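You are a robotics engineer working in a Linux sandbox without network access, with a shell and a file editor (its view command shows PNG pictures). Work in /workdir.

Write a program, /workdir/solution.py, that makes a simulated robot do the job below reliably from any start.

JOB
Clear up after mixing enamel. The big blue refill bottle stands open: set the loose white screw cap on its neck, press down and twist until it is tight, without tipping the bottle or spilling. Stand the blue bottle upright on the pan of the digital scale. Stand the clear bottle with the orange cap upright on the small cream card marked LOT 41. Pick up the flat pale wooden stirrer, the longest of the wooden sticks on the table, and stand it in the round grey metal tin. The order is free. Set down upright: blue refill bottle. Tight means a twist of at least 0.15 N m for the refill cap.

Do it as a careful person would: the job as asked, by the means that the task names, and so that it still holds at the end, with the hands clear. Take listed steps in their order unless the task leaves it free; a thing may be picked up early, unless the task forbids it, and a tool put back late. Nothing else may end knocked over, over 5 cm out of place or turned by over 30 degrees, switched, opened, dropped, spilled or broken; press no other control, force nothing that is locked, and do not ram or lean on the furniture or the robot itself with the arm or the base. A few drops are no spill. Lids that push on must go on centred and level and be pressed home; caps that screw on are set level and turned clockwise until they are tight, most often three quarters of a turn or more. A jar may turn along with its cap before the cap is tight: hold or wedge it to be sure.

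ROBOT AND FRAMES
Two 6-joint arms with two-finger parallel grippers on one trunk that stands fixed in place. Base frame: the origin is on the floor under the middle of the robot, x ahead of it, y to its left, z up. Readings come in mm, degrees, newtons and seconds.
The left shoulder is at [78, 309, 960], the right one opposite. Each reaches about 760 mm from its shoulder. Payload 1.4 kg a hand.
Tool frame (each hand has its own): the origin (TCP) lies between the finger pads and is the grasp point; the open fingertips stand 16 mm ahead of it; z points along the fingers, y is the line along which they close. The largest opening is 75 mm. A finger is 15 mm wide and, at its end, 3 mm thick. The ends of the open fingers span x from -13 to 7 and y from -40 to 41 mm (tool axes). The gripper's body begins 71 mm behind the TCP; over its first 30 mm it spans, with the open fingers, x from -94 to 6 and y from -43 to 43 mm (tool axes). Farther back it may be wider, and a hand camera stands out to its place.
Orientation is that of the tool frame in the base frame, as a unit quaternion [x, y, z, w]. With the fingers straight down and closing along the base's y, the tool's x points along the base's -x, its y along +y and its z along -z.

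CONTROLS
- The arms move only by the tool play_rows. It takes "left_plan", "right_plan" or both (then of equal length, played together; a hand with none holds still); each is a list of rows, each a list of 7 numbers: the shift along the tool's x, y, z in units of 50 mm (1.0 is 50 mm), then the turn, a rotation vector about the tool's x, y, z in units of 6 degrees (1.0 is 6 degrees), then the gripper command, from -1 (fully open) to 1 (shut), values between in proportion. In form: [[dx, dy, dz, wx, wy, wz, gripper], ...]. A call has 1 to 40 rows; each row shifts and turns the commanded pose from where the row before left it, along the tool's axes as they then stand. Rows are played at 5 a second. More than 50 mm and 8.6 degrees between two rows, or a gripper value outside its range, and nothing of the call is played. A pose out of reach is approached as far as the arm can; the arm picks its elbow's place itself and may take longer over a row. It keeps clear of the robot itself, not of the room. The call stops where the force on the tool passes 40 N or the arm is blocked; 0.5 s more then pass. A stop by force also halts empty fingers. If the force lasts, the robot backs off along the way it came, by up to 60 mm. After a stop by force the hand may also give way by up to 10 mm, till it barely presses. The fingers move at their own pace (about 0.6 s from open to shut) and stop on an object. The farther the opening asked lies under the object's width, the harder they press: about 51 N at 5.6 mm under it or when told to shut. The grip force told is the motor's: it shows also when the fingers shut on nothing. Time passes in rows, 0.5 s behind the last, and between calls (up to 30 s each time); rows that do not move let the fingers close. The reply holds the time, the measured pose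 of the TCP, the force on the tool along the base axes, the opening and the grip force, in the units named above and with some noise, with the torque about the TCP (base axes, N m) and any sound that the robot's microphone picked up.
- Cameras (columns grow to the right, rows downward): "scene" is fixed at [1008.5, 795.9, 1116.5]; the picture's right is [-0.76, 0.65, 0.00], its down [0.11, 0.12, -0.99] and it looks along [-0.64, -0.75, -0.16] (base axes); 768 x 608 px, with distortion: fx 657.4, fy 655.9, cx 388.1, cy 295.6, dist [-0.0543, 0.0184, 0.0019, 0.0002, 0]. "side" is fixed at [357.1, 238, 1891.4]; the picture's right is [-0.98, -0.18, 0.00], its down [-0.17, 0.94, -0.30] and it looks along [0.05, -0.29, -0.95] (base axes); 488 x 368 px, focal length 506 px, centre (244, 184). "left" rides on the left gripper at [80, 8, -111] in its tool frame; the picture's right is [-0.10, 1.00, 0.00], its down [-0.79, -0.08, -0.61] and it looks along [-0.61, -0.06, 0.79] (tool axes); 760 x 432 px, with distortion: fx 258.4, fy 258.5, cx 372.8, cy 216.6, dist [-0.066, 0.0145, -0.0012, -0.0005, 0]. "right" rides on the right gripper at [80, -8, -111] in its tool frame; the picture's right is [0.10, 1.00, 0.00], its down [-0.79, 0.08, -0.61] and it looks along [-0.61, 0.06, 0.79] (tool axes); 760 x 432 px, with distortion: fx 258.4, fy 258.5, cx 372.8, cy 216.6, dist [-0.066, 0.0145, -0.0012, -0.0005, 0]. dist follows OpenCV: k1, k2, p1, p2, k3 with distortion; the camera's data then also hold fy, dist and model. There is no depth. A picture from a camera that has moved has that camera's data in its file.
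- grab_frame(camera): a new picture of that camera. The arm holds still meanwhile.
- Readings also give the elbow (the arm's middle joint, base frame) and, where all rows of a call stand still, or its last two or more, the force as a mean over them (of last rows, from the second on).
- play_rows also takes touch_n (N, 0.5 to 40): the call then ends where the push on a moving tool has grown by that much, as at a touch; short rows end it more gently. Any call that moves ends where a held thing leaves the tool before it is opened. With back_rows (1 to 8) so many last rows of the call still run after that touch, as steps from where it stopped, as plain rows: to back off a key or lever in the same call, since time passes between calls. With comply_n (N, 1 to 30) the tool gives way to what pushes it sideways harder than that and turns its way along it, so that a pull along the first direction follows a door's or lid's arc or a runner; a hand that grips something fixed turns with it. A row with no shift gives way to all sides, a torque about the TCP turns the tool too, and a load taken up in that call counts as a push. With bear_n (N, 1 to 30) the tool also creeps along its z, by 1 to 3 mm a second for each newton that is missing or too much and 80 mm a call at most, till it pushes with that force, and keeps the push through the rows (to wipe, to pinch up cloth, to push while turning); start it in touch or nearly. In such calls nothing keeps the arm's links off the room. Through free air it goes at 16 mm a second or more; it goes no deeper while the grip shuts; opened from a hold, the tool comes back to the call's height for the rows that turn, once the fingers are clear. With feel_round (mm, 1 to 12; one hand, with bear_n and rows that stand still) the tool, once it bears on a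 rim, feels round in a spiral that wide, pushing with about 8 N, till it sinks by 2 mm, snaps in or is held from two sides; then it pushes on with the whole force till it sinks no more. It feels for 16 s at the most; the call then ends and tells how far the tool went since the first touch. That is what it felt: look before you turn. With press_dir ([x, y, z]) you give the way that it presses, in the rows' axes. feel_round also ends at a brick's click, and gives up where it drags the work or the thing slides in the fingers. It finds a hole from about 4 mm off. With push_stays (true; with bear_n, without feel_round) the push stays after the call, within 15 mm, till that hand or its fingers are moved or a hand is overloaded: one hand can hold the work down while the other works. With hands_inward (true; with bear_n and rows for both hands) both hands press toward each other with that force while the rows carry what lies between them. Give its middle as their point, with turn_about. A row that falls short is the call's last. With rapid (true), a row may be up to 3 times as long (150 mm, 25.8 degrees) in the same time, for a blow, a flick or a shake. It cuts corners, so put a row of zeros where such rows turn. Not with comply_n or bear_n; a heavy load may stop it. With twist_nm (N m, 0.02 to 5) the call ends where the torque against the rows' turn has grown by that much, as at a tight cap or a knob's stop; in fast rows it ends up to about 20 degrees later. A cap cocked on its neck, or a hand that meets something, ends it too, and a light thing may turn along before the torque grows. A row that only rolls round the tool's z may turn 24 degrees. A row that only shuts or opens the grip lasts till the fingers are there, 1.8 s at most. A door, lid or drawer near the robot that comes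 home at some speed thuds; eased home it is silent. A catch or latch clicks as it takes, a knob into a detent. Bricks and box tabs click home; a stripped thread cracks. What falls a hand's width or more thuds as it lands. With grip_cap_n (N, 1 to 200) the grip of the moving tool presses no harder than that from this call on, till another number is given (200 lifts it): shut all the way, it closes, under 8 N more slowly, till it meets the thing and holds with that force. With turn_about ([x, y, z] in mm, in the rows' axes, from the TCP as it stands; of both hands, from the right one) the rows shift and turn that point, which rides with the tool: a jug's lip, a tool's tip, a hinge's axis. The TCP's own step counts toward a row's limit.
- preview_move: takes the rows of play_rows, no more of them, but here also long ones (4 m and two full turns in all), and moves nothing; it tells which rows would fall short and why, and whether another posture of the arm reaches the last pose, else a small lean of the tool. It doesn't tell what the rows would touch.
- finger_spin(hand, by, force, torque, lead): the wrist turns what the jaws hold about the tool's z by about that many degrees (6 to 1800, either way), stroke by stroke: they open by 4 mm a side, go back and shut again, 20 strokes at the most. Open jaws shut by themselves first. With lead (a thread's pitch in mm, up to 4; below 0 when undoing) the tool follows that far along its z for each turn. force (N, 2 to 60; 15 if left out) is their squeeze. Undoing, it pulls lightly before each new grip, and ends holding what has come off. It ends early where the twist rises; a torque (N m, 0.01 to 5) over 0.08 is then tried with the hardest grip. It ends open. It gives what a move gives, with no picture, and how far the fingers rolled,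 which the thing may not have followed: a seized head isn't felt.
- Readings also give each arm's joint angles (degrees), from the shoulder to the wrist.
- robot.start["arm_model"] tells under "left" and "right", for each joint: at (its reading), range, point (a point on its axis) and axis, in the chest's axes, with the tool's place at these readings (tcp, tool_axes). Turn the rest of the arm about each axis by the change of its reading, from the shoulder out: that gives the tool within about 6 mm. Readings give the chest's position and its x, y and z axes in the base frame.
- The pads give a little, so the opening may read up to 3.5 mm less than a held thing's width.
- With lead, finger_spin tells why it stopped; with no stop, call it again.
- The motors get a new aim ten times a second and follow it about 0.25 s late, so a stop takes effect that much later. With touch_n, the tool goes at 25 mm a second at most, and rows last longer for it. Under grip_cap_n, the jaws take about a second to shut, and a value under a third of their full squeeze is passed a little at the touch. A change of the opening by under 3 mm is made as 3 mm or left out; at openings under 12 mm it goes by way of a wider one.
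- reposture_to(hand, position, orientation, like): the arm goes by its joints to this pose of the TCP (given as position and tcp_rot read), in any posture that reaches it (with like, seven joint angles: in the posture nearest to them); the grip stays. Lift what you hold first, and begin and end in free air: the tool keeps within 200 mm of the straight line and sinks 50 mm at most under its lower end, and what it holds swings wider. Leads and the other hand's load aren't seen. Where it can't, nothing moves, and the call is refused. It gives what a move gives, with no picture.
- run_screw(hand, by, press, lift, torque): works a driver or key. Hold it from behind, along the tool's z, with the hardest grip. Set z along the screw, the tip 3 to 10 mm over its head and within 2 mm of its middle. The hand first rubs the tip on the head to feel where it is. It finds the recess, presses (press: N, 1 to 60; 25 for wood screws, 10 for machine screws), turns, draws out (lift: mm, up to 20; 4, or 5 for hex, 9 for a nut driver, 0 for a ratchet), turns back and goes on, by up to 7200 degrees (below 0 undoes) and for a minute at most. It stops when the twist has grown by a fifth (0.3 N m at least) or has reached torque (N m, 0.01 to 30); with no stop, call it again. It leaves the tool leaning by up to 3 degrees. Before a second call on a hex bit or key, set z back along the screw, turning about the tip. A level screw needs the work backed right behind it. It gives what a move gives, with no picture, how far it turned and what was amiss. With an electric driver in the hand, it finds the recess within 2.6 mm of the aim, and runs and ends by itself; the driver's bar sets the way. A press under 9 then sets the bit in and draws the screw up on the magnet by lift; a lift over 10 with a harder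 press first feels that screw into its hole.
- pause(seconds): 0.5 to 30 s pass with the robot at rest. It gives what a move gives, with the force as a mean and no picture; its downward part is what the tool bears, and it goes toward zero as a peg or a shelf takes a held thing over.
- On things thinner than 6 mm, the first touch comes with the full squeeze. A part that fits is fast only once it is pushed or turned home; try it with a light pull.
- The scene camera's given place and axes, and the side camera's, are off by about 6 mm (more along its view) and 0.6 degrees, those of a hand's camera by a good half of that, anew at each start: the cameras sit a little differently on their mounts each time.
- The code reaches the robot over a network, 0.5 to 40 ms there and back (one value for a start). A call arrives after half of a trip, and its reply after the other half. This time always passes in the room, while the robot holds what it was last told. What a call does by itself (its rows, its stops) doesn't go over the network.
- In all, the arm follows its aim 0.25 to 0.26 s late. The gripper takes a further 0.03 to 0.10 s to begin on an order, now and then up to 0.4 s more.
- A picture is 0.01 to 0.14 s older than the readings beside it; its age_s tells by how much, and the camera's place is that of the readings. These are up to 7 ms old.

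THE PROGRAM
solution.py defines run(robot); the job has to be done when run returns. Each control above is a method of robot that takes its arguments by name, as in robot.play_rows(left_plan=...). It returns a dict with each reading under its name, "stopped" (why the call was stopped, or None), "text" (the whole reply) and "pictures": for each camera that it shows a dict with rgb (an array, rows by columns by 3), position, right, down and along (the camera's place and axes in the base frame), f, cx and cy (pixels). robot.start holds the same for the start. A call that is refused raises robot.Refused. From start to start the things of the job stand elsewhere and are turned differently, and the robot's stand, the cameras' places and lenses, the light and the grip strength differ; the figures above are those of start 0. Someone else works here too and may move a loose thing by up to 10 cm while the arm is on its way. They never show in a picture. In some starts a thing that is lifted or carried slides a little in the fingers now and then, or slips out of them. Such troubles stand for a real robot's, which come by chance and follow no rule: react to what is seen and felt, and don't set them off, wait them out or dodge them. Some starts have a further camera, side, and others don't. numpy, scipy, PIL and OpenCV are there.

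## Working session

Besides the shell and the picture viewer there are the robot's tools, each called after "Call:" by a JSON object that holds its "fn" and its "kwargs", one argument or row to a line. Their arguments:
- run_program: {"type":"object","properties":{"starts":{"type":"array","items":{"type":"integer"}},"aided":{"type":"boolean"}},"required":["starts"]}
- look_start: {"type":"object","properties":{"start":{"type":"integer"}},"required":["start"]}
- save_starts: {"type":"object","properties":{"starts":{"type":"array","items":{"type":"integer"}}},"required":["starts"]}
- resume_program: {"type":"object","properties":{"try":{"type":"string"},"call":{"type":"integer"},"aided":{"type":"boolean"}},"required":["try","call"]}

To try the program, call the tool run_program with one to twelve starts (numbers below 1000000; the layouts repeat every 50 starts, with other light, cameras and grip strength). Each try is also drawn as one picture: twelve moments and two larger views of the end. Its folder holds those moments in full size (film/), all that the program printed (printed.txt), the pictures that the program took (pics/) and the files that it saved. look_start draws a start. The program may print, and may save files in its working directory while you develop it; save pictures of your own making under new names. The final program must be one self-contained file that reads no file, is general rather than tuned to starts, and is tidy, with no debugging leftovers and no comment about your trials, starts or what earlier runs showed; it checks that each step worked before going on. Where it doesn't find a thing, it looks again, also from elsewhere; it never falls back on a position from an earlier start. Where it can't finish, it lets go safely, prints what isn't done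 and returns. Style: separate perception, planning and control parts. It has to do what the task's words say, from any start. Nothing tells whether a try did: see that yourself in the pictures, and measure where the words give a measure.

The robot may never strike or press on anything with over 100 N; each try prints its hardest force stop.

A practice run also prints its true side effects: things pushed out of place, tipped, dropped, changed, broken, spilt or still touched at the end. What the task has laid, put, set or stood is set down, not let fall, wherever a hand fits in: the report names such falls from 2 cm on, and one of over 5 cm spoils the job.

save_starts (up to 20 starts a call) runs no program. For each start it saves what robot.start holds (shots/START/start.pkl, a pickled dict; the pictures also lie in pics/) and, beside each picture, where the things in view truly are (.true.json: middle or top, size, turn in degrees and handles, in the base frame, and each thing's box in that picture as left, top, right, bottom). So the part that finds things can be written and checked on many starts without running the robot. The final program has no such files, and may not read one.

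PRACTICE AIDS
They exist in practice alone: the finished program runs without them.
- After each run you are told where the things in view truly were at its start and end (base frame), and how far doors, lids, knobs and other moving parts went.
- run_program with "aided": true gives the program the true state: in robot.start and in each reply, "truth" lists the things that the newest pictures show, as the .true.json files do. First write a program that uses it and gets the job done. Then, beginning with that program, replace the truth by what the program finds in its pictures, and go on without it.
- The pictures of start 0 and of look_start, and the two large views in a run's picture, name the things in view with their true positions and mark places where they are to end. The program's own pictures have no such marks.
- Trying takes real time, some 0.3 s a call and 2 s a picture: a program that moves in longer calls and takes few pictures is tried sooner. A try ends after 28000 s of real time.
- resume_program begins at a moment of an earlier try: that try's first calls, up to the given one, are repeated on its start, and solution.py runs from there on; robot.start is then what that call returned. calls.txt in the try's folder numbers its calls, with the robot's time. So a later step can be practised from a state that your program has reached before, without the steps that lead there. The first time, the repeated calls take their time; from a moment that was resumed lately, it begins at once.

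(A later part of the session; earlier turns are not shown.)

```bash
cd /workdir && cat src/30_things.py src/35_bench.py
```

```text
# ======================================================================================
# Perception: the things, found by their colour and then fitted by their outline
# ======================================================================================

EDGE_REACH = 80
CLEAR = 0.2
NECK_HEIGHT = 133.0


def rings(*profile):
    """Corner points of a round convex part, from pairs of radius and height."""
    rim = heading(np.linspace(0, 2 * np.pi, 48, endpoint=False))
    return np.vstack([at_height(radius * rim, z) for radius, z in profile])


def slab(length, width, corner, *heights):
    """Corner points of a box with rounded upright edges."""
    rim = heading((np.arange(32) + 0.5) * np.pi / 16)
    xy = np.sign(rim) * (np.array([length, width]) / 2 - corner) + corner * rim
    return np.vstack([at_height(xy, z) for z in heights])


def ramp(value, low, high):
    return np.clip((value - low) / (high - low), 0, 1)


def blueness(red, green, blue):
    return ramp((blue - np.maximum(red, green)) / (blue + 15), 0.15, 0.35)


def orangeness(red, green, blue):
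    hue = (green - blue) / np.maximum(red - blue, 1)
    return ramp((red - blue) / (red + 15), 0.45, 0.6) * ramp(hue, 0.08, 0.18) * ramp(hue, 0.68, 0.55)


def whiteness(red, green, blue):
    return np.log(np.minimum(np.minimum(red, green), blue) + 10)


def creaminess(red, green, blue):
    return np.log(red + green + 20)


def woodiness(red, green, blue):
    hue = (green - blue) / np.maximum(red - blue, 1)
    return ramp((red - blue) / (red + 15), 0.15, 0.4) * ramp(hue, 0.35, 0.5) * np.log(np.maximum(red + green, 80) / 80)


def greenness(red, green, blue):
    return (2 * green - red - blue) / (green + 15)


def darkness(red, green, blue):
    return -np.log(np.maximum(np.maximum(red, green), blue) + 10)


def smoothness(red, green, blue):
    grey = np.log(red + green + blue + 30)
    specks = cv2.GaussianBlur(grey, (0, 0), 1.0) - cv2.GaussianBlur(grey, (0, 0), 2.2)
    return ramp(cv2.blur(np.abs(specks), (5, 5)), 0.016, 0.004)


class Shape:
    """A kind of thing; its frame has its origin in the middle of its foot.

    `parts` are convex, the lowest first. `slices` are level cuts through it that show its
    `tint` by at least `contrast` more than what lies around them. That contrast, times the
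    clarity of the outline, has to reach `likeness`. It is looked for at so many `yaws`.
    """

    def __init__(self, name, parts, tint, slices, contrast, likeness=0.08, yaws=1):
        self.name, self.parts, self.tint, self.slices = name, parts, tint, slices
        self.contrast, self.likeness, self.yaws = contrast, likeness, yaws
        self.points = np.vstack(parts)
        self.height = self.points[:, 2].max()
        self.radius = norm(self.points[:, :2], axis=1).max()
        self.spans = np.array([7, 7, 0, 0, 0, radians(6) * (yaws > 1)])

    def distance(self, frame, points):
        """How far points are from the upright cylinder or box that holds the thing."""
        local = (points - frame[:3, 3]) @ frame[:3, :3]
        if self.yaws == 1:
            aside = np.hypot(local[..., 0], local[..., 1]) - self.radius
        else:
            aside = (np.abs(local[..., :2]) - self.points[:, :2].max(0)).max(-1)
        above = local[..., 2] - self.height
        return np.where((aside > 0) & (above > 0), np.hypot(aside, above), np.maximum(aside, above))

    def balls(self, frame):
        """Balls (x, y, z, radius) along the thing's longest axis."""
        if self.yaws == 1:
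            radius, ends = self.radius, np.outer([self.radius, self.height - self.radius], UP)
        else:
            radius, ends = self.points[:, 1].max(), self.points[:, 0].max() * np.array([[-1, 0, 0], [1, 0, 0]])
        ends = ends if self.height > self.radius or self.yaws > 1 else np.outer([8, 8], UP)
        centres = np.linspace(*ends, 1 + int(norm(ends[1] - ends[0]) / 15))
        return np.column_stack([place(frame, centres), np.full(len(centres), radius)])

    def outline(self, view, frame):
        """Own points on the visible outline, their pixels and the outward normals there."""
        found, covers = [], []
        for part in self.parts[::-1]:
            pixels = view.project(place(frame, part))
            order = cv2.convexHull(pixels, returnPoints=False)[:, 0]
            order = np.append(order, order[0])
            along = np.concatenate([[0], np.cumsum(norm(np.diff(part[order], axis=0), axis=1))])
            marks = np.arange(0, along[-1], max(along[-1] / 90, 2.0))
            points, ahead = (np.transpose([np.interp(marks + lead, along, c) for c in part[order].T])
                             for lead in (0.0, 0.2))
            here = view.project(place(frame, points))
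            tangents = unit(view.project(place(frame, ahead)) - here + 1e-9)
            free = [all(cv2.pointPolygonTest(cover, tuple(map(float, p)), True) < -1 for cover in covers) for p in here]
            found.append(np.hstack([points, here, tangents[:, ::-1] * [1, -1]])[free])
            covers.append(pixels[order])
        return np.split(np.vstack(found), [3, 5], axis=1)


BOTTLE_PARTS = [rings((24, 0), (28, 4.5), (28, 94.5), (14, 115.5)), rings((15, 115.5), (15, 117))]
BOTTLE_SLICES = [rings((26, 3)), rings((27, 92))]
OPEN_BOTTLE = Shape("blue bottle", BOTTLE_PARTS + [rings((11.7, 117), (11.7, 133)), rings((10.3, 133))],
                    blueness, BOTTLE_SLICES, 0.18)
BOTTLE = Shape("blue bottle", BOTTLE_PARTS + [rings((15, 120), (15, 136))], blueness, BOTTLE_SLICES, 0.18)
CAP = Shape("white cap", [rings((15, 0.5), (15, 16)), rings((15, 16))], whiteness, [rings((15, 16))], 0.25, 0.135)
HARDENER = Shape("clear bottle", [rings((19, 1), (19, 74.5), (11, 92)), rings((13.3, 92.5), (13.3, 110.7))],
                 orangeness, [rings((13.5, 110)), rings((13.5, 98))], 0.3)
TIN = Shape("tin", [rings((25.7, 0), (25.7, 70)), rings((24.4, 70))], darkness, [rings((25, 70))], 0.3)
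CARD = Shape("card", [slab(130, 90, 0.1, 0.5)], creaminess, [slab(130, 90, 0.1, 0.5)], 0.15, 0.16, yaws=24)
SCALE = Shape("scale", [slab(220, 169, 21, 17.5)], smoothness, [slab(212, 162, 20, 18)], 0.3, yaws=24)
STIRRER = Shape("stirrer", [slab(139, 8.2, 0.1, 2.5, 3.5)], woodiness, [slab(140, 9, 0.1, 3)], 0.25, 0.16, yaws=60)
STANDING_STIRRER = Shape("stirrer", [rings((48, 0), (48, 125))], woodiness, [], 0.25)


def level_picture(views, tint, grid, z):
    """The views' mean tint on the level z, and where any of them shows it."""
    total, weight = np.zeros(grid.shape, np.float32), np.zeros(grid.shape, np.float32)
    coarse = Grid(grid.low + 1.5 * grid.cell, grid.xy(grid.shape) + 2 * grid.cell, 4 * grid.cell)
    points = at_height(coarse.points(), z)
    for view in views:
        offsets = points - view.eye
        steep = -offsets[..., 2] / norm(offsets, axis=-1)
        worth = ramp(steep, 0.3, 0.55) * (place(inverse(view.pose), points)[..., 2] > 30) / norm(offsets, axis=-1)
        fine = cv2.resize(np.dstack([view.project(points), worth]).astype(np.float32), None, fx=4, fy=4)
        fine = fine[:grid.shape[0], :grid.shape[1]]
        pixels = np.ascontiguousarray(fine[..., :2])
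        worth = fine[..., 2] * cv2.remap(view.open, pixels, None, cv2.INTER_NEAREST)
        total += worth * cv2.remap(view.tinted(tint), pixels, None, cv2.INTER_LINEAR)
        weight += worth
    return total / np.maximum(weight, 1e-6), (weight > 1e-3).astype(np.float32)


def candidates(shape, views, level, region, count):
    """The poses in a convex region at which the shape's slices stand out most, with their contrast."""
    margin = shape.radius + 15
    grid = Grid(region.min(0) - margin, region.max(0) + margin, np.clip(shape.radius / 25, 2.0, 4.0))
    half = int(margin / grid.cell)
    patch = Grid([-half * grid.cell] * 2, [(half + 0.5) * grid.cell] * 2, grid.cell)
    band = cv2.getStructuringElement(cv2.MORPH_ELLIPSE, (9, 9))
    yaws = np.arange(shape.yaws) * np.pi / shape.yaws
    scores = np.zeros((shape.yaws,) + grid.shape, np.float32)
    for cut in shape.slices:
        tint, shown = level_picture(views, shape.tint, grid, level + cut[0, 2])
        for k, yaw in enumerate(yaws):
            inner = patch.filled(cut @ turn(2, yaw).T)
            outer = cv2.dilate(inner, band) - inner
            inner = cv2.erode(inner, np.ones((3, 3))) if inner.sum() > 500 else inner
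            kernels = inner / inner.sum(), outer / outer.sum()
            shares = [np.maximum(cv2.filter2D(shown, -1, kernel), 1e-3) for kernel in kernels]
            within, without = (cv2.filter2D(tint * shown, -1, kernel) / share for kernel, share in zip(kernels, shares))
            scores[k] += (within - without) * shares[0] ** 0.4 * (np.minimum(*shares) > 0.4) / len(shape.slices)
    best, found = scores.max(0) * grid.filled(region), []
    while len(found) < count and best.max() > shape.contrast:
        row, column = np.unravel_index(best.argmax(), best.shape)
        frame = pose(turn(2, yaws[scores[:, row, column].argmax()]), at_height(grid.xy([row, column]), level))
        found.append((frame, float(best[row, column])))
        cv2.circle(best, (int(column), int(row)), int(max(30, shape.radius / 2) / grid.cell), 0, -1)
    return found


def edge_profiles(shape, view, frame, spans):
    """Edge strength across the outline, and how each outline point moves with the thing."""
    points, pixels, normals = shape.outline(view, frame)
    moved = view.project(place(frame @ nudge(0.01 * np.diag(spans)), points))
    slopes = ((moved - pixels) * normals).sum(-1).T / 0.01
    across = pixels[:, None] + normals[:, None] * (np.arange(-EDGE_REACH - 1, EDGE_REACH + 2)[:, None] / 2)
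    across = across.astype(np.float32)
    colours = cv2.remap(view.log_colours, across, None, cv2.INTER_LINEAR, borderMode=cv2.BORDER_REPLICATE)
    shown = cv2.remap(view.open, across, None, cv2.INTER_NEAREST) > 0
    steps = norm(colours[:, 2:] - colours[:, :-2], axis=-1)
    strength = np.where(shown[:, 1:-1], steps / (steps + 0.12), 0.25)
    usable = shown[:, EDGE_REACH - 3:EDGE_REACH + 6].all(1)
    return strength[usable].astype(np.float32), slopes[usable], len(points)


def fit_outline(shape, views, frame, spans):
    """Shift and turn a thing within `spans` till its outline lies on the pictures' edges.

    Returns its pose, how clearly the edges stand out there and how many outlines' worth was seen.
    """
    if not views:
        return frame, 0.0, 0.0
    trials = np.random.default_rng(0).uniform(-1, 1, (900, 6)) * (np.asarray(spans) > 0)
    trials[0] = 0
    spacing = 2 / len(trials) ** (1 / np.count_nonzero(spans))
    for part in (1.0, 0.5, 0.25, 0.1, 0.04):
        seen = [edge_profiles(shape, view, frame, part * spans) for view in views]
        strength, slopes = (np.vstack([one[k] for one in seen]) for k in (0, 1))
        if len(strength) < 12:
            return frame, 0.0, 0.0
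        blur = max(0.5, 0.5 * spacing * float(np.median(norm(slopes, axis=1))))
        smooth = cv2.GaussianBlur(strength, (2 * int(3 * blur) + 1, 1), blur)
        places = np.clip(EDGE_REACH + 2 * trials @ slopes.T, 0, 2 * EDGE_REACH).astype(np.float32)
        rows = np.broadcast_to(np.arange(len(slopes), dtype=np.float32), places.shape)
        scores = cv2.remap(smooth, places, np.ascontiguousarray(rows), cv2.INTER_LINEAR).mean(1)
        frame = frame @ nudge(trials[scores.argmax()] * part * spans)
    beside = np.median(strength[:, EDGE_REACH - 30:EDGE_REACH + 31].mean(0))
    return frame, float(scores.max() - beside), sum(len(one[0]) / one[2] for one in seen)


def fit_held(shape, views, frame):
    """The pose of a thing that may have slid or swung between the fingers, and how clearly it shows."""
    slid, swung = (fit_outline(shape, views, frame, np.array([10, 1, 10, 0, swing, 0]))[:2]
                   for swing in (0, radians(8)))
    return swung if swung[1] > 1.1 * slid[1] else slid


def best_views(shape, views, frame, count=5):
    """The views that show most of a thing, nearest first."""
    points = place(frame, shape.points[::4])
    worth = [view.sample(points)[1].mean() ** 2 * (view.focal[0] / norm(view.eye - points.mean(0))) for view in views]
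    return [views[k] for k in np.argsort(worth)[::-1][:count] if worth[k] > 0.35 * max(worth) > 0]


def around(xy, radius):
    return np.asarray(xy)[:2] + rings((radius, 0))[:, :2]


def fit_standing(shape, views, frame):
    return fit_outline(shape, best_views(shape, views, frame), frame, shape.spans)


def find(shape, views, level, region, count=8, least_clarity=0.0):
    """The pose of the thing that stands or lies at this level in a convex region, or None."""
    best, most = None, shape.likeness
    for frame, contrast in candidates(shape, views, level, region, count):
        frame, clarity, _ = fit_standing(shape, views, frame)
        if clarity * contrast > most and clarity > least_clarity:
            best, most = frame, clarity * contrast
    return best


def half_turned(frame):
    return frame @ pose(turn(2, np.pi), np.zeros(3))


def toward_display(scale, views):
    """The scale's pose, turned so that its x axis points to the end with the greenish display."""
    display = at_height(np.transpose(combinations(np.arange(78, 95, 4), np.arange(-24, 25, 4))), SCALE.height)
    ends, green = (scale, half_turned(scale)), []
    for end in ends:
        samples = [view.sample(place(end, display), view.tinted(greenness)) for view in best_views(SCALE, views, scale)]
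        green.append(np.median(np.concatenate([[0]] + [values[shown] for values, shown in samples])))
    return ends[int(np.argmax(green))]


def neck_covered(views, bottle):
    """Whether the cap hides the blue neck in these views."""
    points = place(bottle, np.transpose(combinations([-4, 0, 4], [-4, 0, 4], [126, 129, 132])))
    samples = [view.sample(points, view.tinted(blueness)) for view in views]
    blue = np.concatenate([values[shown] for values, shown in samples])
    return len(blue) > 0 and blue.mean() < 0.5


def stick_contrast(views, tin):
    """How well a wooden stick that leans out of the tin stands out in these views."""
    toward, lean = combinations(radians(np.arange(0, 360, 3)), radians([18, 23, 28, 33]))
    along = at_height(heading(toward) * np.sin(lean)[:, None], np.cos(lean))
    rim = tin[:3, 3] + at_height(22 * heading(toward), TIN.height)
    points = rim[:, None] + along[:, None] * np.arange(-9, 56, 3)[:, None]
    contrasts = []
    for view in views:
        aside = 10 * unit(np.cross(points - view.eye, along[:, None]))
        wood, shown = view.sample(np.array([points, points + aside, points - aside]), view.tinted(woodiness))
        step = np.where(shown.all(0), wood[0] - wood[1:].max(0), 0)
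        contrasts.append(step.sum(1) / np.maximum(shown.all(0).sum(1), 8))
    return float(np.mean(contrasts, 0).max())

# ======================================================================================
# Perception: the table top and whatever else stands on it
# ======================================================================================

UNSEEN_HEIGHT = 150.0
Goal = namedtuple("Goal", "base point tolerance")
GOALS = {
    BOTTLE.name: Goal(SCALE, (-18, 0, 18), 25.0),
    HARDENER.name: Goal(CARD, (0, 0, 0.5), 18.0),
    STIRRER.name: Goal(TIN, (0, 0, 3), None),
}


def bare_table(views, grid, level):
    """For each view, the cells where its specks match those of another view: bare table."""
    points, slopes = at_height(grid.points(), level), []
    for view in views:
        shade, shown = view.sample(points, view.tinted(creaminess))
        shown &= norm(points[..., :2] - view.eye[:2], axis=-1) < 2.6 * (view.eye[2] - level)
        down, across = np.gradient(cv2.GaussianBlur(shade, (0, 0), 0.7))
        slope = (down + 1j * across).astype(np.complex64)
        slopes.append(slope / (np.abs(slope) + 0.003) * shown)
    bare = np.zeros((len(views),) + grid.shape, np.uint8)
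    for a, first in enumerate(views):
        for b, second in enumerate(views[:a]):
            if norm(first.eye - second.eye) > 40:
                alike = cv2.blur((slopes[a] * slopes[b].conj()).real, (9, 9))
                both = slopes[a] * slopes[b]
                one_way = np.hypot(cv2.blur(both.real, (9, 9)), cv2.blur(both.imag, (9, 9)))
                alike = ((alike - 0.6 * one_way) > 0.42).astype(np.uint8)
                alike = cv2.morphologyEx(alike, cv2.MORPH_OPEN, np.ones((5, 5), np.uint8))
                bare[a] |= alike
                bare[b] |= alike
    disc = cv2.getStructuringElement(cv2.MORPH_ELLIPSE, (11, 11))
    return np.array([cv2.erode(cv2.dilate(seen, np.ones((3, 3))), disc, borderValue=0) for seen in bare])


def table_outline(bare, grid):
    """The corners of the convex table top, as far as it was seen."""
    seen = cv2.morphologyEx(bare.max(0), cv2.MORPH_CLOSE, np.ones((15, 15), np.uint8))
    _, labels, stats, _ = cv2.connectedComponentsWithStats(seen)
    cells = np.argwhere(labels == 1 + stats[1:, cv2.CC_STAT_AREA].argmax()).astype(np.int32)
    return grid.xy(cv2.convexHull(cells)[:, 0])


class Bench:
    """Where the job's things are, and how much room the rest of the table leaves."""

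    EXTENT = ([-100, -850], [950, 850])
    CELL = 6.0
    OVERSIZE = 6.0

    def __init__(self, views, level, bases):
        self.level, self.bases = level, np.array(bases)[:, :2]
        self.grid = Grid(*self.EXTENT, self.CELL)
        self.places = {}
        fine = Grid(*self.EXTENT, 2.0)
        bare = bare_table(views, fine, level)
        self.top = table_outline(bare, fine)
        self.heights = self.carved(views, bare, fine)
        self.inland = ndimage.distance_transform_edt(self.grid.filled(self.top), self.CELL)
        self.field = None

    def carved(self, views, bare, fine):
        """How tall something may be on each cell, given that no sight line to bare table is blocked."""
        heights, xy = np.full(self.grid.shape, UNSEEN_HEIGHT), self.grid.points()
        for view, seen in zip(views, bare):
            above = view.eye[2] - self.level
            for z in np.arange(0.0, UNSEEN_HEIGHT, 3.0):
                behind = view.eye[:2] + (xy - view.eye[:2]) * above / (above - z)
                heights[(heights > z) & (seen[fine.index(behind)] > 0)] = z
        return heights

    def map_clutter(self):
        """Turn the heights, less what the things found explain, into distances to the clutter."""
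        xy, heights = self.grid.points(), self.heights.copy()
        for shape, frame in self.places.values():
            heights[shape.distance(frame, at_height(xy, self.level)) < 14 + shape.height / 8] = 0
        hull = self.grid.filled(np.vstack([self.top, self.bases])) > 0
        heights[hull & (self.inland < 20) & (ndimage.distance_transform_edt(hull, self.CELL) > 30)] = 0
        heights[~hull & (norm(xy[..., None, :] - self.bases, axis=-1).min(-1) > 450)] = 400
        heights = ndimage.grey_opening(heights, size=(3, 3))
        heights[(xy[..., 0] < 172) & (np.abs(xy[..., 1]) < 440)] = 120
        heights[norm(xy, axis=-1) < 60] = 400
        self.clutter = heights
        free = np.arange(1, 60) * self.CELL > heights[..., None]
        self.field = ndimage.distance_transform_edt(free, self.CELL).astype(np.float32) + self.OVERSIZE

    def note(self, shape, frame):
        self.places[shape.name] = shape, frame

    def forget(self, shape):
        self.places.pop(shape.name, None)

    @contextmanager
    def supposing(self):
        """Whatever is noted meanwhile is forgotten afterwards."""
        places = dict(self.places)
        try:
            yield
        finally:
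            self.places = places

    def goal(self, shape):
        """Where the foot of a thing is to stand in the end."""
        base, point, _ = GOALS[shape.name]
        return place(self.where(base), point)

    def supports(self, shape):
        """The raised things on which a loose thing may come to rest, with the levels of their tops."""
        tops = {} if shape in (SCALE, CARD, TIN) else {SCALE.name: SCALE.height}
        if shape is CAP:
            tops[BOTTLE.name] = NECK_HEIGHT
        return [(*self.places[name], self.level + top) for name, top in tops.items() if name in self.places]

    def ground(self, shape, xy):
        """The level on which a loose thing rests at this place."""
        return max([level for base, frame, level in self.supports(shape)
                    if base.distance(frame, at_height(xy, frame[2, 3])) < 0], default=self.level)

    def where(self, shape):
        if shape.name not in self.places:
            raise Setback(f"the {shape.name} was not found")
        return self.places[shape.name][1]

    def room(self, points, but=()):
        """How far points are from the clutter and from the things, but for those named."""
        layer = np.clip(np.rint((points[..., 2] - self.level) / self.CELL) - 1, 0, self.field.shape[2] - 1)
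        room = self.field[(*self.grid.index(points), layer.astype(int))]
        for name, (shape, frame) in self.places.items():
            if name not in but:
                room = np.minimum(room, shape.distance(frame, points))
        return room
```

```bash
cd /workdir && cat src/40_planning.py
```

```text
# ======================================================================================
# Planning: grasps, places and ways that are in reach and leave room to everything else
# ======================================================================================

Move = namedtuple("Move", "hand take goal cost")
Grip = namedtuple("Grip", "height opening widths force standoff slack")

GRIPS = {
    BOTTLE.name: Grip(height=80, opening=75, widths=(52, 59), force=28, standoff=105, slack=6.0),
    HARDENER.name: Grip(height=60, opening=68, widths=(33.5, 41), force=22, standoff=95, slack=8.0),
    CAP.name: Grip(height=16, opening=52, widths=(25, 33), force=25, standoff=70, slack=0.0),
    STIRRER.name: Grip(height=0, opening=32, widths=(2, 12), force=30, standoff=70, slack=4.0),
}
NO_LOAD = np.zeros((0, 4))
CAMERA_IN_TOOL = (80, 0, -111)
STROKE = radians(np.linspace(-75, 75, 7))
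SEAT_HEIGHT = 123.5
TWIST_HEIGHT = 138.0
TWIST_OPENING = 44.0
HOLD_STANDOFF = 80.0
STICK_ENTRY = 85.0
RELAY_COST = 5.0
TIGHT_TWIST = 0.4


def stick_grasps():
    """Tool poses in the lying stirrer's frame, by tilt, way round and end; and what speaks against the tilt."""
    tilt, flip, end = combinations(radians(np.arange(0, 41, 8)), [0, np.pi], [0, np.pi])
    corners = aim(-56 * at_height(heading(end), 0.0), end, tilt)
    return corners @ pose(turn(2, flip), [-7, 0, -16]), (tilt / radians(35)) ** 2


STICK_GRASPS, STICK_STEEPNESS = stick_grasps()


def back(poses, distance):
    """Tool poses drawn back along the fingers."""
    return poses @ shift(z=-distance)


def raised(poses, height):
    return pose(poses[..., :3, :3], poses[..., :3, 3] + np.multiply.outer(height, UP))


def upright(frame, foot):
    """A thing's pose, set level and shifted so that its foot is at this point."""
    return pose(turn(2, bearing(frame[:2, 1]) - np.pi / 2), foot)


def between_fingers(tool, shape, frame):
    """The pose in the tool frame of a thing that the fingers have centred and squared up."""
    squared = upright(tool, frame[:3, 3])
    held = inverse(tool) @ (half_turned(squared) if squared[:3, 0] @ frame[:3, 0] < 0 else squared)
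    held[1, 3] = -held[1, 2] * GRIPS[shape.name].height
    return held


def cheapest(costs, what):
    index = np.unravel_index(np.argmin(costs), np.shape(costs))
    if not np.isfinite(np.asarray(costs)[index]):
        raise Setback(f"no arm finds room {what}")
    return index


def polyline(corners, count):
    """Points along legs between corners (second last axis), `count` to a leg."""
    parts = np.arange(1, count + 1)[:, None] / count
    legs = corners[..., :-1, None, :] * (1 - parts) + corners[..., 1:, None, :] * parts
    return np.concatenate([corners[..., :1, :], legs.reshape(*corners.shape[:-2], -1, corners.shape[-1])], -2)


class Planner:
    """Rates candidate poses by the arm's leeway and by the room around it, and picks the best."""

    def __init__(self, hands, bench):
        self.hands, self.bench = hands, bench

    def other(self, hand):
        return next(other for other in self.hands.values() if other is not hand)

    def beside(self, hand):
        """The balls of the other arm, as it stands."""
        other = self.other(hand)
        centres, radii = other.balls(other.angles)
        return centres, padded(radii)

    def room(self, hand, angles, opening, load=NO_LOAD, but=(), low=True, beside=None):
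        """The least distance from an arm to the table, the things, its own shoulder and the other arm.

        With `low`, the fingertips and the load are meant to come near the table. `beside` holds
        the other arm's balls, if it has to be reckoned with.
        """
        centres, radii = hand.balls(angles, opening, load)
        tips = np.flatnonzero(np.vstack([gripper_balls(opening), load])[:, 2] > -20)
        above = centres[..., 2] - self.bench.level
        above[..., tips] += 30 * low
        room = np.minimum(self.bench.room(centres, but), above) - radii
        own = centres[..., :-LINK_BALLS, :] - hand.arm.base
        to_shoulder = np.maximum(norm(own[..., :2], axis=-1) - 80, own[..., 2] - 45) - radii[:-LINK_BALLS]
        room[..., :-LINK_BALLS] = np.minimum(room[..., :-LINK_BALLS], to_shoulder)
        if beside is not None:
            theirs, sizes = beside
            near = np.all((centres > theirs.min(0) - 220) & (centres < theirs.max(0) + 220), -1)
            apart = np.full(room.shape, np.inf)
            apart[near] = (cdist(centres[near], theirs) - sizes).min(1)
            room = np.minimum(room, apart - padded(radii))
        return room.min(-1)

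    def strain(self, hand, angles, opening, wanted=25.0, **options):
        """What speaks against these angles; infinite where the arm can't take them."""
        leeway = hand.arm.leeway(angles)
        cost, reached = np.full(leeway.shape, np.inf), leeway > 2
        room = self.room(hand, angles[reached], opening, **options)
        cramped = (4 * np.maximum(1 - room / wanted, 0)) ** 2 + (np.maximum(14 - leeway[reached], 0) / 6) ** 2
        cost[reached] = np.where(room > -3, cramped, np.inf)
        return cost

    def cost(self, hand, poses, opening, **options):
        return self.strain(hand, hand.angles_for(poses), opening, **options)

    def approach_cost(self, hand, poses, shape, onto=()):
        """The cost of coming to these grasps along the fingers, and of lifting from there."""
        grip = GRIPS[shape.name]
        stages = [poses, back(poses, grip.standoff / 2), back(poses, grip.standoff), raised(poses, 25.0)]
        return self.cost(hand, np.array(stages), grip.opening, but=[shape.name, *onto]).max(0)

    def grasps_around(self, hand, shape, foot, tilts, onto=()):
        """Grasps of a round thing for each tilt (rows) and swing about it (columns), with their costs."""
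        swings, tilts = radians(np.arange(-120, 121, 15)), radians(tilts)[:, None]
        azimuths = bearing(foot[:2] - hand.arm.base[:2]) + swings
        if shape is CAP:
            poses = raised(back(aim(foot, azimuths, tilts), 8), 2 + 8 * np.cos(tilts) + 7 * np.sin(tilts))
        else:
            poses = aim(foot + GRIPS[shape.name].height * UP, azimuths, tilts)
        awkward = (swings / radians(70)) ** 2 + ((tilts - radians(5)) / radians(30)) ** 2
        return poses, self.approach_cost(hand, poses, shape, onto) + awkward

    def move(self, shape, goal, onto=()):
        """The hand and the tool poses with which to take a round thing and stand it at a point."""
        tilts = np.arange(0, 41, 5) if shape is CAP else np.arange(-10, 61, 10)
        moves = []
        for hand in self.hands.values():
            takes, take_costs = self.grasps_around(hand, shape, self.bench.where(shape)[:3, 3], tilts, onto)
            leave_costs = self.grasps_around(hand, shape, goal, tilts, onto)[1]
            moves += [Move(hand, takes[k, take.argmin()], goal, take.min() + leave.min())
                      for k, (take, leave) in enumerate(zip(take_costs, leave_costs))]
        return moves[cheapest([move.cost for move in moves], f"to move the {shape.name}")[0]]

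    def leave(self, hand, goal, onto=()):
        """The tool pose that stands a round thing, as it lies in the hand, upright at a point."""
        shape, foot = hand.shape, hand.pose @ hand.held
        swing = wrapped(bearing(hand.pose[:2, 1]) - np.pi / 2 - bearing(foot[:2, 3] - hand.arm.base[:2]))
        turns = radians(np.arange(-120, 121, 15))
        azimuths = bearing(goal[:2] - hand.arm.base[:2]) + turns
        across = hand.held[:3, :3].T @ [0, 1, 0]
        poses = pose(turn(2, azimuths + np.pi / 2 - bearing(across)), goal) @ inverse(hand.held)
        costs = self.approach_cost(hand, poses, shape, onto) + (turns / radians(70)) ** 2 + np.abs(turns - swing) / 4
        return poses[cheapest(costs, f"to set the {shape.name} down")]

    def carry(self, hand, leave):
        """Angles along a low way on which a held thing stays upright, ending a little above `leave`."""
        shape, start = hand.shape, hand.pose
        first, last = start[:3, 3], leave[:3, 3]
        length, ahead = norm(last[:2] - first[:2]), heading(bearing(last - first))
        part, aside, lift = combinations([0.0, 0.3, 0.55, 0.8], np.arange(-180, 181, 60), [0, 25, 60, 105, 140])
        via = first[:2] + np.outer(part * length, ahead) + np.outer(aside, [-ahead[1], ahead[0]])
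        low, high = first[2] + lift, np.maximum(first[2] + lift, last[2] + 20)
        corners = np.stack([at_height(np.tile(first[:2], (len(via), 1)), low), at_height(via, low),
                            at_height(via, high), at_height(np.tile(last[:2], (len(via), 1)), high),
                            np.tile(last + 20 * UP, (len(via), 1))], 1)
        points = polyline(corners, 8)
        steps = norm(np.diff(points, axis=1), axis=-1)
        done = np.cumsum(np.pad(steps, ((0, 0), (1, 0))), 1) / (steps.sum(1, keepdims=True) + 1e-6)
        radial = bearing(points[..., :2] - hand.arm.base[:2])
        level = [wrapped(bearing(end[:2, 1]) - np.pi / 2 - bearing(end[:2, 3] - hand.arm.base[:2]))
                 for end in (start, leave)]
        turned = radial + level[0] + done * (level[1] - level[0]) + np.pi / 2 - bearing(leave[:2, 1])
        angles = hand.angles_for(pose(turn(2, turned) @ leave[:3, :3], points))
        costs = self.strain(hand, angles, hand.opening, 18.0, load=hand.load, but=[shape.name],
                            beside=self.beside(hand))
        costs = costs.max(1) + costs.mean(1) + (steps * (points[:, 1:, 2] - first[2] + 60)).sum(1) / 6000
        costs[self.bench.inland[self.bench.grid.index(via)] < np.minimum(40, np.abs(aside))] = np.inf
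        return angles[cheapest(costs, f"to carry the {shape.name}")]

    def travel(self, hand, target):
        """Angles along a way from where the hand is to a tool pose, up over everything on the table."""
        ends = np.array([hand.angles, hand.angles_for(target)])
        if hand.arm.leeway(ends[1]) < 0:
            raise Setback("a pose is out of reach")
        height, pull = combinations([0, 130, 190, 250], [0, 50, 110, 170])
        stops = []
        for angles in ends:
            tool = hand.pose_at(angles)
            inward = at_height(np.outer(pull, unit(hand.arm.base[:2] - tool[:2, 3])), 0.0)
            lift = np.maximum(self.bench.level + height - tool[2, 3], 0)
            found = hand.angles_for(raised(pose(tool[:3, :3], tool[:3, 3] + inward), lift))
            found = np.vstack([angles, found[hand.arm.leeway(found) > 2]])
            stops.append(np.unique(found.round(4), axis=0))
        one, two = combinations(*[np.arange(len(found)) for found in stops])
        paths = polyline(np.stack(np.broadcast_arrays(ends[0], stops[0][one], stops[1][two], ends[1]), 1), 8)
        room = self.room(hand, paths, hand.opening, hand.load, hand.holding, False, self.beside(hand))
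        points = hand.arm.forward(paths)[..., :3, 3]
        steps = norm(np.diff(points, axis=1), axis=-1) + 100 * np.abs(np.diff(paths, axis=1)).max(-1)
        skimming = ramp(points[:, 1:, 2] - self.bench.level, 190, 120) * norm(np.diff(points[..., :2], axis=1), axis=-1)
        costs = (steps * (1 + (np.maximum(50 - room[:, 1:], 0) / 12) ** 2) + 2 * skimming).sum(1)
        costs[room.min(1) < min(8, room[0, 0] - 3, room[0, -1] - 3)] = np.inf
        return paths[cheapest(costs, "for a way")]

    def holds(self, holder, spots):
        """Side grasps, camera up, that hold the bottle at each spot while its cap is twisted."""
        swings = radians(np.r_[-90:-49:4, 50:91:4])
        azimuths = bearing(spots[:, None, :2] - holder.arm.base[:2]) + swings
        poses = aim(spots[:, None] + 82 * UP, azimuths, radians(68)) @ pose(turn(2, np.pi), [0, 0, -5])
        stages = np.array([poses, raised(poses, HOLD_STANDOFF)])
        return poses, self.cost(holder, stages, FULL_OPENING, wanted=20.0, but=[BOTTLE.name, CAP.name]).max(0)

    def strokes(self, capper, spots):
        """Tool poses of a clockwise stroke on the cap of a bottle at each spot."""
        azimuths = bearing(spots[:, None, :2] - capper.arm.base[:2]) - STROKE
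        return aim(spots[:, None] + TWIST_HEIGHT * UP, azimuths, 0.0)

    def twist_costs(self, capper, spots):
        poses = self.strokes(capper, spots)
        stages = np.concatenate([poses[:, ::3], raised(poses[:, :1], 40.0), raised(poses[:, -1:], 40.0)], 1)
        return self.cost(capper, stages, TWIST_OPENING, but=[BOTTLE.name, CAP.name]).max(1)

    def twist(self, spot):
        """Which hand twists the cap of the bottle at this spot, and the grasp with which the other holds it."""
        plans = []
        for capper in self.hands.values():
            holder = self.other(capper)
            (poses,), (costs,) = self.holds(holder, spot[None])
            costs += self.twist_costs(capper, spot[None])
            centres, radii = capper.balls(capper.angles_for(self.strokes(capper, spot[None])[0]), TWIST_OPENING)
            beside = centres.reshape(-1, 3), np.tile(padded(radii), len(centres))
            costs += self.cost(holder, poses, 56, wanted=15.0, but=[BOTTLE.name, CAP.name], beside=beside)
            plans.append((capper, poses[costs.argmin()], costs.min()))
        return plans[cheapest([plan[2] for plan in plans], "to twist the cap")[0]]

    def free_spots(self, shape):
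        """Points of the table where a thing can be put without touching another."""
        bench = self.bench
        spots = at_height(bench.grid.points()[::4, ::4][bench.inland[::4, ::4] > shape.radius + 17], bench.level)
        room = np.min([bench.room(spots + z * UP, [shape.name]) for z in (30, 60)], 0)
        apart = np.min([other.distance(frame, spots) for name, (other, frame) in bench.places.items()
                        if name != shape.name], 0)
        return spots[(apart > shape.radius + 22) & (room > 30)]

    def work_spot(self):
        """Where the bottle should stand to be capped: where it is, or the nearest better place."""
        bench, here = self.bench, self.bench.where(BOTTLE)[:3, 3]
        spots = self.free_spots(BOTTLE)
        spots = np.vstack([here, spots[norm(spots[:, None, :2] - bench.bases, axis=-1).max(1) < 620]])
        costs = np.min([self.twist_costs(capper, spots) + self.holds(self.other(capper), spots)[1].min(1)
                        for capper in self.hands.values()], 0)
        detours = np.r_[0, 5 + norm(spots[1:] - here, axis=1) / 100]
        bounds, costs = costs + detours, np.full(len(spots), np.inf)
        for k in np.argsort(bounds)[:70]:
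            if bounds[k] < costs.min() - 0.5:
                costs[k] = self.capping_cost(spots[k]) + detours[k]
        return spots[cheapest(costs, "to work on the bottle")]

    def capping_cost(self, spot):
        """What it takes to bring the bottle to a spot, and to put its cap on and twist it there."""
        with self.bench.supposing(), suppress(Setback):
            cost = self.move(BOTTLE, spot).cost / 2 if norm(spot - self.bench.where(BOTTLE)[:3, 3]) > 1 else 0
            self.bench.note(BOTTLE, shift(*spot))
            if CAP.name in self.bench.places:
                cost += self.move(CAP, spot + NECK_HEIGHT * UP, [BOTTLE.name]).cost / 2
            return cost + self.twist(spot)[2]
        return np.inf

    def stick_entries(self, hand, held):
        """Tool poses that have the stirrer, as it lies in the hand, deep in the tin; with costs and ways out."""
        tipward = -np.sign(inverse(held)[0, 3])
        lean, toward, spin = combinations(radians([0, 7, 13, 18]), radians(np.arange(0, 360, 30)),
                                          radians(np.arange(0, 360, 15)))
        axes = turn(2, toward) @ turn(1, lean) @ turn(2, spin - toward) @ turn(1, tipward * np.pi / 2)
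        outward = -tipward * axes[:, :, 0]
        middle = self.bench.where(TIN)[:3, 3] + 40 * UP + outward * (70 - 31)
        poses = pose(axes, middle) @ inverse(held)
        above = pose(poses[:, :3, :3], poses[:, :3, 3] + STICK_ENTRY * outward)
        costs = self.cost(hand, np.array([poses, above, back(poses, 45)]), 32, but=[STIRRER.name]).max(0)
        return poses, above, costs + (lean / radians(9)) ** 2

    def stick_costs(self, hand, frames):
        """The costs of each of the stirrer's grasps (columns) where it lies in these ways (rows)."""
        return self.approach_cost(hand, frames[:, None] @ STICK_GRASPS, STIRRER) + STICK_STEEPNESS

    def stick_move(self):
        """How to take the lying stirrer for the tin; if that is awkward, how to lay it down elsewhere first."""
        frame, moves = self.bench.where(STIRRER), []
        spots = self.free_spots(STIRRER)
        spots = spots[np.argsort(norm(spots - frame[:3, 3], axis=1))[:240:8]]
        spot, yaw = combinations(np.arange(len(spots)), radians(np.arange(0, 360, 20)))
        others = pose(turn(2, yaw), spots[spot])
        for hand in self.hands.values():
            takes = self.stick_costs(hand, frame[None])[0]
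            if np.isfinite(takes.min()):
                entries = np.repeat([self.stick_entries(hand, inverse(grasp))[2].min() for grasp in STICK_GRASPS[::2]], 2)
                direct = takes + entries
                moves.append(Move(hand, frame @ STICK_GRASPS[direct.argmin()], None, direct.min()))
                if direct.min() > RELAY_COST and len(others):
                    there = self.stick_costs(hand, others)
                    onward = (there + entries).min(1) + norm(others[:, :3, 3] - frame[:3, 3], axis=1) / 200
                    relayed = takes + there + onward[:, None] + RELAY_COST
                    other, grasp = np.unravel_index(relayed.argmin(), relayed.shape)
                    moves.append(Move(hand, frame @ STICK_GRASPS[grasp], others[other], relayed.min()))
        return moves[cheapest([move.cost for move in moves] + [np.inf], "to move the stirrer")[0]]

    def order(self, shapes):
        """The order in which these things, being put away, are least in each other's way."""
        def cost(order):
            total = 0.0
            with self.bench.supposing(), suppress(Setback):
                for shape in order:
                    goal = self.bench.goal(shape)
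                    total += (self.stick_move() if shape is STIRRER else self.move(shape, goal)).cost
                    self.bench.note(STANDING_STIRRER if shape is STIRRER else shape, shift(*goal))
                return total
            return np.inf

        return min(permutations(shapes), key=cost)

    def viewpoints(self, hand, point, tilt=15.0, toward=None):
        """Tool poses from which a hand's camera sees a point, the best first."""
        swing, tilts, distance = combinations(radians(np.arange(-60, 61, 20)), radians(np.arange(0, 61, 12)),
                                              [110, 160, 220, 300, 400])
        azimuths = bearing(point[:2] - hand.arm.base[:2]) + swing
        poses = aim(point, azimuths, tilts) @ pose(np.eye(3), -np.outer(distance, UP))
        costs = self.cost(hand, poses, hand.opening, wanted=60.0, low=False, beside=self.beside(hand))
        costs += distance / 60 + (swing / radians(50)) ** 2 + ((degrees(tilts) - tilt) / 20) ** 2
        costs += 20 * ramp(poses[:, 2, 3] - self.bench.level, 160, 100)
        other, eyes = self.other(hand), place(poses, [CAMERA_IN_TOOL])
        theirs, sizes = other.balls(other.angles)
        sights = point + (eyes - point) * np.linspace(0.2, 1, 9)[:, None]
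        hidden = (cdist(sights.reshape(-1, 3), theirs) - sizes).min(1).reshape(len(poses), -1).min(1)
        costs += 8 * ramp(np.minimum(hidden, self.bench.room(sights).min(1)), 20, 0)
        if toward is not None:
            costs += 6 * np.sin(azimuths - toward) ** 2
        return poses[np.argsort(costs)[:np.isfinite(costs).sum()]]
```

```bash
cd /workdir && cat src/50_control.py src/60_scout.py
```

```text
# ======================================================================================
# Control: one hand, moved in true poses
# ======================================================================================

class Rig:
    """The robot with its newest readings, its two hands and their calibration."""

    def __init__(self, robot):
        self.robot, self.readings = robot, robot.start
        chest = np.array(robot.start["chest position"])
        arms = {side: Arm(robot.start["arm_model"][side], chest) for side in SIDES}
        self.hands = {side: Hand(self, side, arms[side]) for side in SIDES}
        pictures = robot.start["pictures"]
        self.fixed_cameras = {name: View(picture).pose for name, picture in pictures.items() if name not in SIDES}
        views = [View(pictures[side], side, hand.angles) for side, hand in self.hands.items()]
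        self.calibration = Calibration(arms, views)

    def call(self, control, **arguments):
        try:
            reply = getattr(self.robot, control)(**arguments)
        except self.robot.Refused as refusal:
            raise Setback(f"{control} was refused: {refusal}") from None
        if "left_position" in reply:
            self.readings = reply
        return reply

    def look(self, camera):
        """A new view, with what the robot's own arms hide masked out."""
        picture = self.call("grab_frame", camera=camera)["pictures"][camera]
        own = self.hands.get(camera)
        view = View(picture, camera, own.angles) if own else View(picture)
        if own:
            view.pose = self.calibration.camera(camera, own.angles)
            margin = 20 if self.calibration.map_points is None else 4
            for corners in gripper_hulls(own.opening):
                view.cover(place(own.pose, corners), margin)
        else:
            view.pose = self.fixed_cameras[camera]
        for hand in self.hands.values():
            if hand is not own:
                view.cover_balls(*hand.balls(hand.angles, load=NO_LOAD))
        if own and self.calibration.map_points is not None:
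            self.calibration.locate(view)
        return view


class Hand:
    """One arm. Its `angles` are as read; its poses are true ones, by the calibration."""

    def __init__(self, rig, side, arm):
        self.rig, self.side, self.arm = rig, side, arm
        self.command = -1.0
        self.shape = self.held = None

    def reading(self, name):
        return self.rig.readings[f"{self.side}_{name}"]

    @property
    def angles(self):
        return self.arm.angles(self.reading("joint angles"))

    @property
    def opening(self):
        return self.reading("gripper_width")

    @property
    def holding(self):
        return [self.shape.name] if self.shape else []

    def grips(self, shape):
        """Whether the fingers stand as far apart as they do on this thing."""
        least, most = GRIPS[shape.name].widths
        return least < self.opening < most

    @property
    def load(self):
        return self.shape.balls(self.held) if self.shape else NO_LOAD

    def error(self, angles):
        return self.rig.calibration.error(self.side, angles)

    @property
    def pose(self):
        angles = self.angles
        rounding = place(self.arm.stand, self.reading("position") - self.arm.base) - self.arm.forward(angles)[:3, 3]
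        return shift(*rounding) @ self.pose_at(angles)

    def pose_at(self, angles):
        return self.arm.forward(angles + self.error(angles))

    def angles_for(self, poses):
        true = self.arm.backward(poses)
        return true - self.error(true - self.error(true))

    def balls(self, angles, opening=None, load=None):
        fingers = gripper_balls(self.opening if opening is None else opening)
        return arm_balls(self.arm, angles + self.error(angles), np.vstack([fingers, self.load if load is None else load]))

    def play(self, steps, **options):
        """Play steps (shift and rotation vector each) from the commanded pose on."""
        rows = [[*map(float, step / spread(50, 6)), self.command] for step in steps]
        for k in range(0, len(rows), 40):
            reply = self.rig.call("play_rows", **{f"{self.side}_plan": rows[k:k + 40]}, **options)
            if self.shape and not self.grips(self.shape):
                raise Setback(f"the {self.shape.name} has slipped out of the fingers")
            if reply["stopped"]:
                raise Setback(f"the {self.side} arm was stopped: {reply['stopped']}")
            short = re.search(r"short by ([\d.]+) mm and ([\d.]+) degrees", reply["text"])
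            if short and (float(short[1]) > 3 or float(short[2]) > 7):
                raise Shortfall(f"the {self.side} arm fell {short.group()}")

    def spaced(self, path, pace):
        """Angles along a fine path, up to `pace` mm apart and closer at its ends."""
        poses = self.arm.forward(path)
        steps = gap(poses[:-1], poses[1:])
        effort = np.max([norm(steps[:, :3], axis=1), degrees(norm(steps[:, 3:], axis=1)) * 5,
                         degrees(np.abs(np.diff(path, axis=0)).max(1)) * 3], axis=0)
        done = np.concatenate([[0], np.cumsum(effort + 1e-6)])
        count = int(np.ceil(done[-1] / pace))
        sizes = np.minimum(1, np.minimum(np.arange(count + 2) + 1, count + 2 - np.arange(count + 2)) / 3)
        marks = np.concatenate([[0], np.cumsum(sizes) / sizes.sum()]) if count > 1 else np.array([0.0, 1.0])
        return np.array([np.interp(marks * done[-1], done, joint) for joint in path.T]).T

    def follow(self, path, pace=30.0):
        """Go along a fine path of angles, easing in and out, at up to `pace` mm a row."""
        poses = self.arm.forward(self.spaced(path, pace))
        self.play(gap(poses[:-1], poses[1:]))

    def convey(self, path):
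        """Carry a thing along a path of angles step by step, so that a slip is felt before it is dragged over."""
        poses = self.pose_at(self.spaced(path, 13.0))
        for here, ahead in zip(poses, poses[1:]):
            self.slide(here, raised(ahead, 0.4 * (here[2, 3] - self.pose[2, 3])), 30.0)

    def swing_to(self, target):
        self.follow(np.linspace(self.angles, self.angles_for(target), 40))

    def slide(self, start, end, pace=15.0):
        """Command the straight way between two true poses, wherever the tool has got to."""
        self.follow(self.angles_for(straight(start, end, 24)), pace)

    def rise(self, height):
        self.slide(self.pose, raised(self.pose, height))

    def move_to(self, target, within=2.5):
        """Go straight to a true pose and work off what friction leaves, down to `within` mm."""
        self.slide(self.pose, target)
        for _ in range(6):
            miss = gap(self.pose, target)
            if norm(miss[:3]) < within and degrees(norm(miss[3:])) < 0.7 * within:
                break
            self.slide(self.pose, self.pose @ nudge(0.8 * miss))
        if norm(gap(self.pose, target)[:3]) > within + 6:
            raise Setback(f"the {self.side} hand does not get where it should")

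    def lower(self, target, expected=2.0):
        """Sink through a true pose in small steps till the hand is borne; returns how far above it that is.

        Friction also holds the arm up for some steps, so a halt above the `expected` height has to last longer.
        """
        lowest, stalled = np.inf, []
        while (height := self.pose[2, 3] - target[2, 3]) > -25:
            if height < lowest - 1.8:
                lowest, stalled = height, []
            elif len(stalled) >= (4 if height < expected or self.reading("wrist_force")[2] > 7 else 12):
                self.slide(self.pose, self.pose @ nudge(-np.sum(stalled[1:], 0)))
                return min(height, self.pose[2, 3] - target[2, 3])
            miss = gap(self.pose, raised(target, height))
            ahead = raised(self.pose @ nudge(0.6 * miss * (norm(miss[:3]) > 0.4)), -3.0)
            stalled.append(gap(self.pose, ahead))
            self.slide(self.pose, ahead)
        raise Setback("nothing bears the hand where it should")

    def rest(self, rows=2):
        self.play(np.zeros((rows, 6)))

    def open_to(self, width):
        self.command = 1 - 2 * width / FULL_OPENING
        self.shape = self.held = None
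        self.play(np.zeros((1, 6)))

    def shut(self, shape, force):
        """Close the fingers on a thing."""
        self.command = 1.0
        self.play(np.zeros((1, 6)), grip_cap_n=force)
        self.rest()
        if not self.grips(shape):
            raise Setback(f"the fingers missed the {shape.name}")
# ======================================================================================
# Control: taking the cameras where they are needed
# ======================================================================================

REST = (-45, 220, 3, 0, 260)
TOUR = np.array([(-55, 200, -3, 0, 250), (-60, 300, 3, -20, 260), (-25, 330, 10, 30, 240), (5, 280, -3, 0, 240),
                 (8, 440, 25, -30, 240), (25, 340, 0, 50, 205), (32, 500, 35, 20, 260), (52, 350, -2, -35, 210)])
TOUR_CHANGES = ((0, 0, 0, 0, 0), (8, -15, 3, 25, 10), (4, 20, 6, -25, 5))


def station(hand, inward, reach, tilt, roll, height):
    """A tool pose over the table, mirrored for the two arms (degrees and mm)."""
    sign = 1 if hand.side == "right" else -1
    azimuth = radians(sign * inward)
    point = at_height(hand.arm.base[:2] + reach * heading(azimuth), TABLE_GUESS + height)
    return aim(point, azimuth, radians(tilt)) @ pose(turn(2, radians(sign * roll)), np.zeros(3))


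class Scout:
    """Surveys the table, and keeps what the bench knows of the things up to date."""

    def __init__(self, rig):
        self.rig, self.hands = rig, list(rig.hands.values())
        self.tour_changes = cycle(TOUR_CHANGES)
        for hand in self.hands:
            hand.swing_to(station(hand, *REST))
        views = self.tour() + self.overview()
        try:
            rig.calibration.fit(views)
        except Setback:
            views += self.tour()
            rig.calibration.fit(views)
        rig.fixed_cameras.update(zip(rig.fixed_cameras, [view.pose for view in views if not view.side]))
        self.bench = bench = Bench(views, rig.calibration.table, [hand.arm.base for hand in self.hands])
        self.planner = Planner(rig.hands, bench)
        for shape in (SCALE, OPEN_BOTTLE, CAP, HARDENER, TIN, CARD, STIRRER):
            self.spot(shape, views, bench.top)
        bench.map_clutter()

    def tour(self):
        """Views of the whole table by both hands, from other places than the last time."""
        stops, views = TOUR + next(self.tour_changes), []
        for hand in self.hands:
            for stop in stops:
                with suppress(Shortfall):
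                    hand.swing_to(station(hand, *stop))
                hand.rest()
                views.append(self.rig.look(hand.side))
            hand.swing_to(station(hand, *REST))
        return views

    def overview(self):
        return [self.rig.look(camera) for camera in self.rig.fixed_cameras]

    def go(self, hand, target, within=4.0):
        hand.follow(self.planner.travel(hand, target), 22.0 if hand.shape else 30.0)
        hand.move_to(target, within)

    def withdraw(self, hand):
        rest = station(hand, *REST)
        if norm(gap(hand.pose, rest)[:3]) > 30:
            try:
                path = self.planner.travel(hand, rest)
            except Setback:
                hand.rise(max(rest[2, 3] - 60 - hand.pose[2, 3], 10))
                path = np.linspace(hand.angles, hand.angles_for(rest), 40)
            hand.follow(path)

    def watch(self, hand, point, tilt=15.0, toward=None, skip=0):
        """A view of a point from where this hand sees it well; `skip` passes over the best places."""
        for target in self.planner.viewpoints(hand, point, tilt, toward)[skip:skip + 4]:
            with suppress(Setback):
                path = self.planner.travel(hand, target)
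                break
        else:
            return []
        with suppress(Shortfall):
            hand.follow(path)
        hand.rest()
        return [self.rig.look(hand.side)]

    def spot(self, shape, views, region, count=8, least_clarity=0.0):
        """Note where these views show a thing within a region; tells whether they do."""
        bench = self.bench
        levels = [bench.level] + [level for *_, level in bench.supports(shape)]
        if shape.name in bench.places:
            levels.sort(key=lambda level: abs(level - bench.where(shape)[2, 3]))
        for level in levels:
            frame = find(shape, views, level, region, count, least_clarity)
            if frame is not None and bench.ground(shape, frame[:2, 3]) == level:
                bench.note(shape, toward_display(frame, views) if shape is SCALE else frame)
                return True
        return False

    def confirm(self, shape, views):
        """Correct a thing's place by its outline; returns how clearly the views show it there, or zero."""
        frame, clarity, seen = fit_standing(shape, views, self.bench.where(shape))
        if clarity < CLEAR or seen < 0.4:
            return 0.0
        self.bench.note(shape, frame)
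        return clarity

    def sight(self, shape, views):
        """Note where these views show a thing, at its last place or near it; tells whether they do."""
        clarity = self.confirm(shape, views)
        last = self.bench.where(shape)
        if not self.spot(shape, views, around(last[:2, 3], 125), 3, max(1.25 * clarity, CLEAR)):
            return clarity > 0
        if last[:3, 0] @ self.bench.where(shape)[:3, 0] < 0:
            self.bench.note(shape, half_turned(self.bench.where(shape)))
        return True

    def inspect(self, shape, views=()):
        """Note where a thing is now: by the given views, else from near its last place, else from all over.

        Returns the views that showed it.
        """
        views, free = list(views), [hand for hand in self.hands if hand.command < 1]
        if views and self.sight(shape, views):
            return views
        if shape.name in self.bench.places:
            point = self.bench.where(shape)[:3, 3] + shape.height / 2 * UP
            free.sort(key=lambda hand: norm(hand.arm.base - point))
            for skip, hand in product((0, 8), free):
                views += self.watch(hand, point, skip=skip)
                if views and self.sight(shape, views):
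                    return views
        for hand in sorted(free, key=lambda hand: -hand.pose[2, 3]):
            self.withdraw(hand)
        views = self.overview() + (self.tour() if len(free) == 2 else [])
        if not self.spot(shape, views, self.bench.top):
            raise Setback(f"the {shape.name} was not found")
        return views

    def check_held(self, hand, views):
        """Note it if a held thing has slid in the fingers, and mask it out in these views."""
        shape, believed = hand.shape, hand.pose @ hand.held
        frame, clarity = fit_held(shape, views, believed)
        moved = norm(place(frame, shape.points) - place(believed, shape.points), axis=1).max()
        if clarity > CLEAR and moved > GRIPS[shape.name].slack:
            hand.held = inverse(hand.pose) @ frame
        for view in views:
            view.cover(place(hand.pose @ hand.held, shape.points), 1)

    def stirrer_stands(self, views):
        """Note whether these views show the stirrer standing in the tin, and tell it."""
        stands = stick_contrast(views, self.bench.where(TIN)) > 0.15
        if stands:
            self.bench.note(STANDING_STIRRER, self.bench.where(TIN))
        elif self.bench.places.get(STIRRER.name, [None])[0] is STANDING_STIRRER:
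            self.bench.forget(STIRRER)
        return stands

    def in_place(self, shape):
        """Whether a new look shows a thing standing where it is to stand in the end."""
        base, _, tolerance = GOALS[shape.name]
        if shape is STIRRER:
            return self.stirrer_stands(self.inspect(TIN))
        views = self.inspect(shape)
        for view in views:
            view.cover(place(self.bench.where(shape), shape.points), 1)
        self.sight(base, views)
        return norm(self.bench.where(shape)[:3, 3] - self.bench.goal(shape)) < tolerance
```

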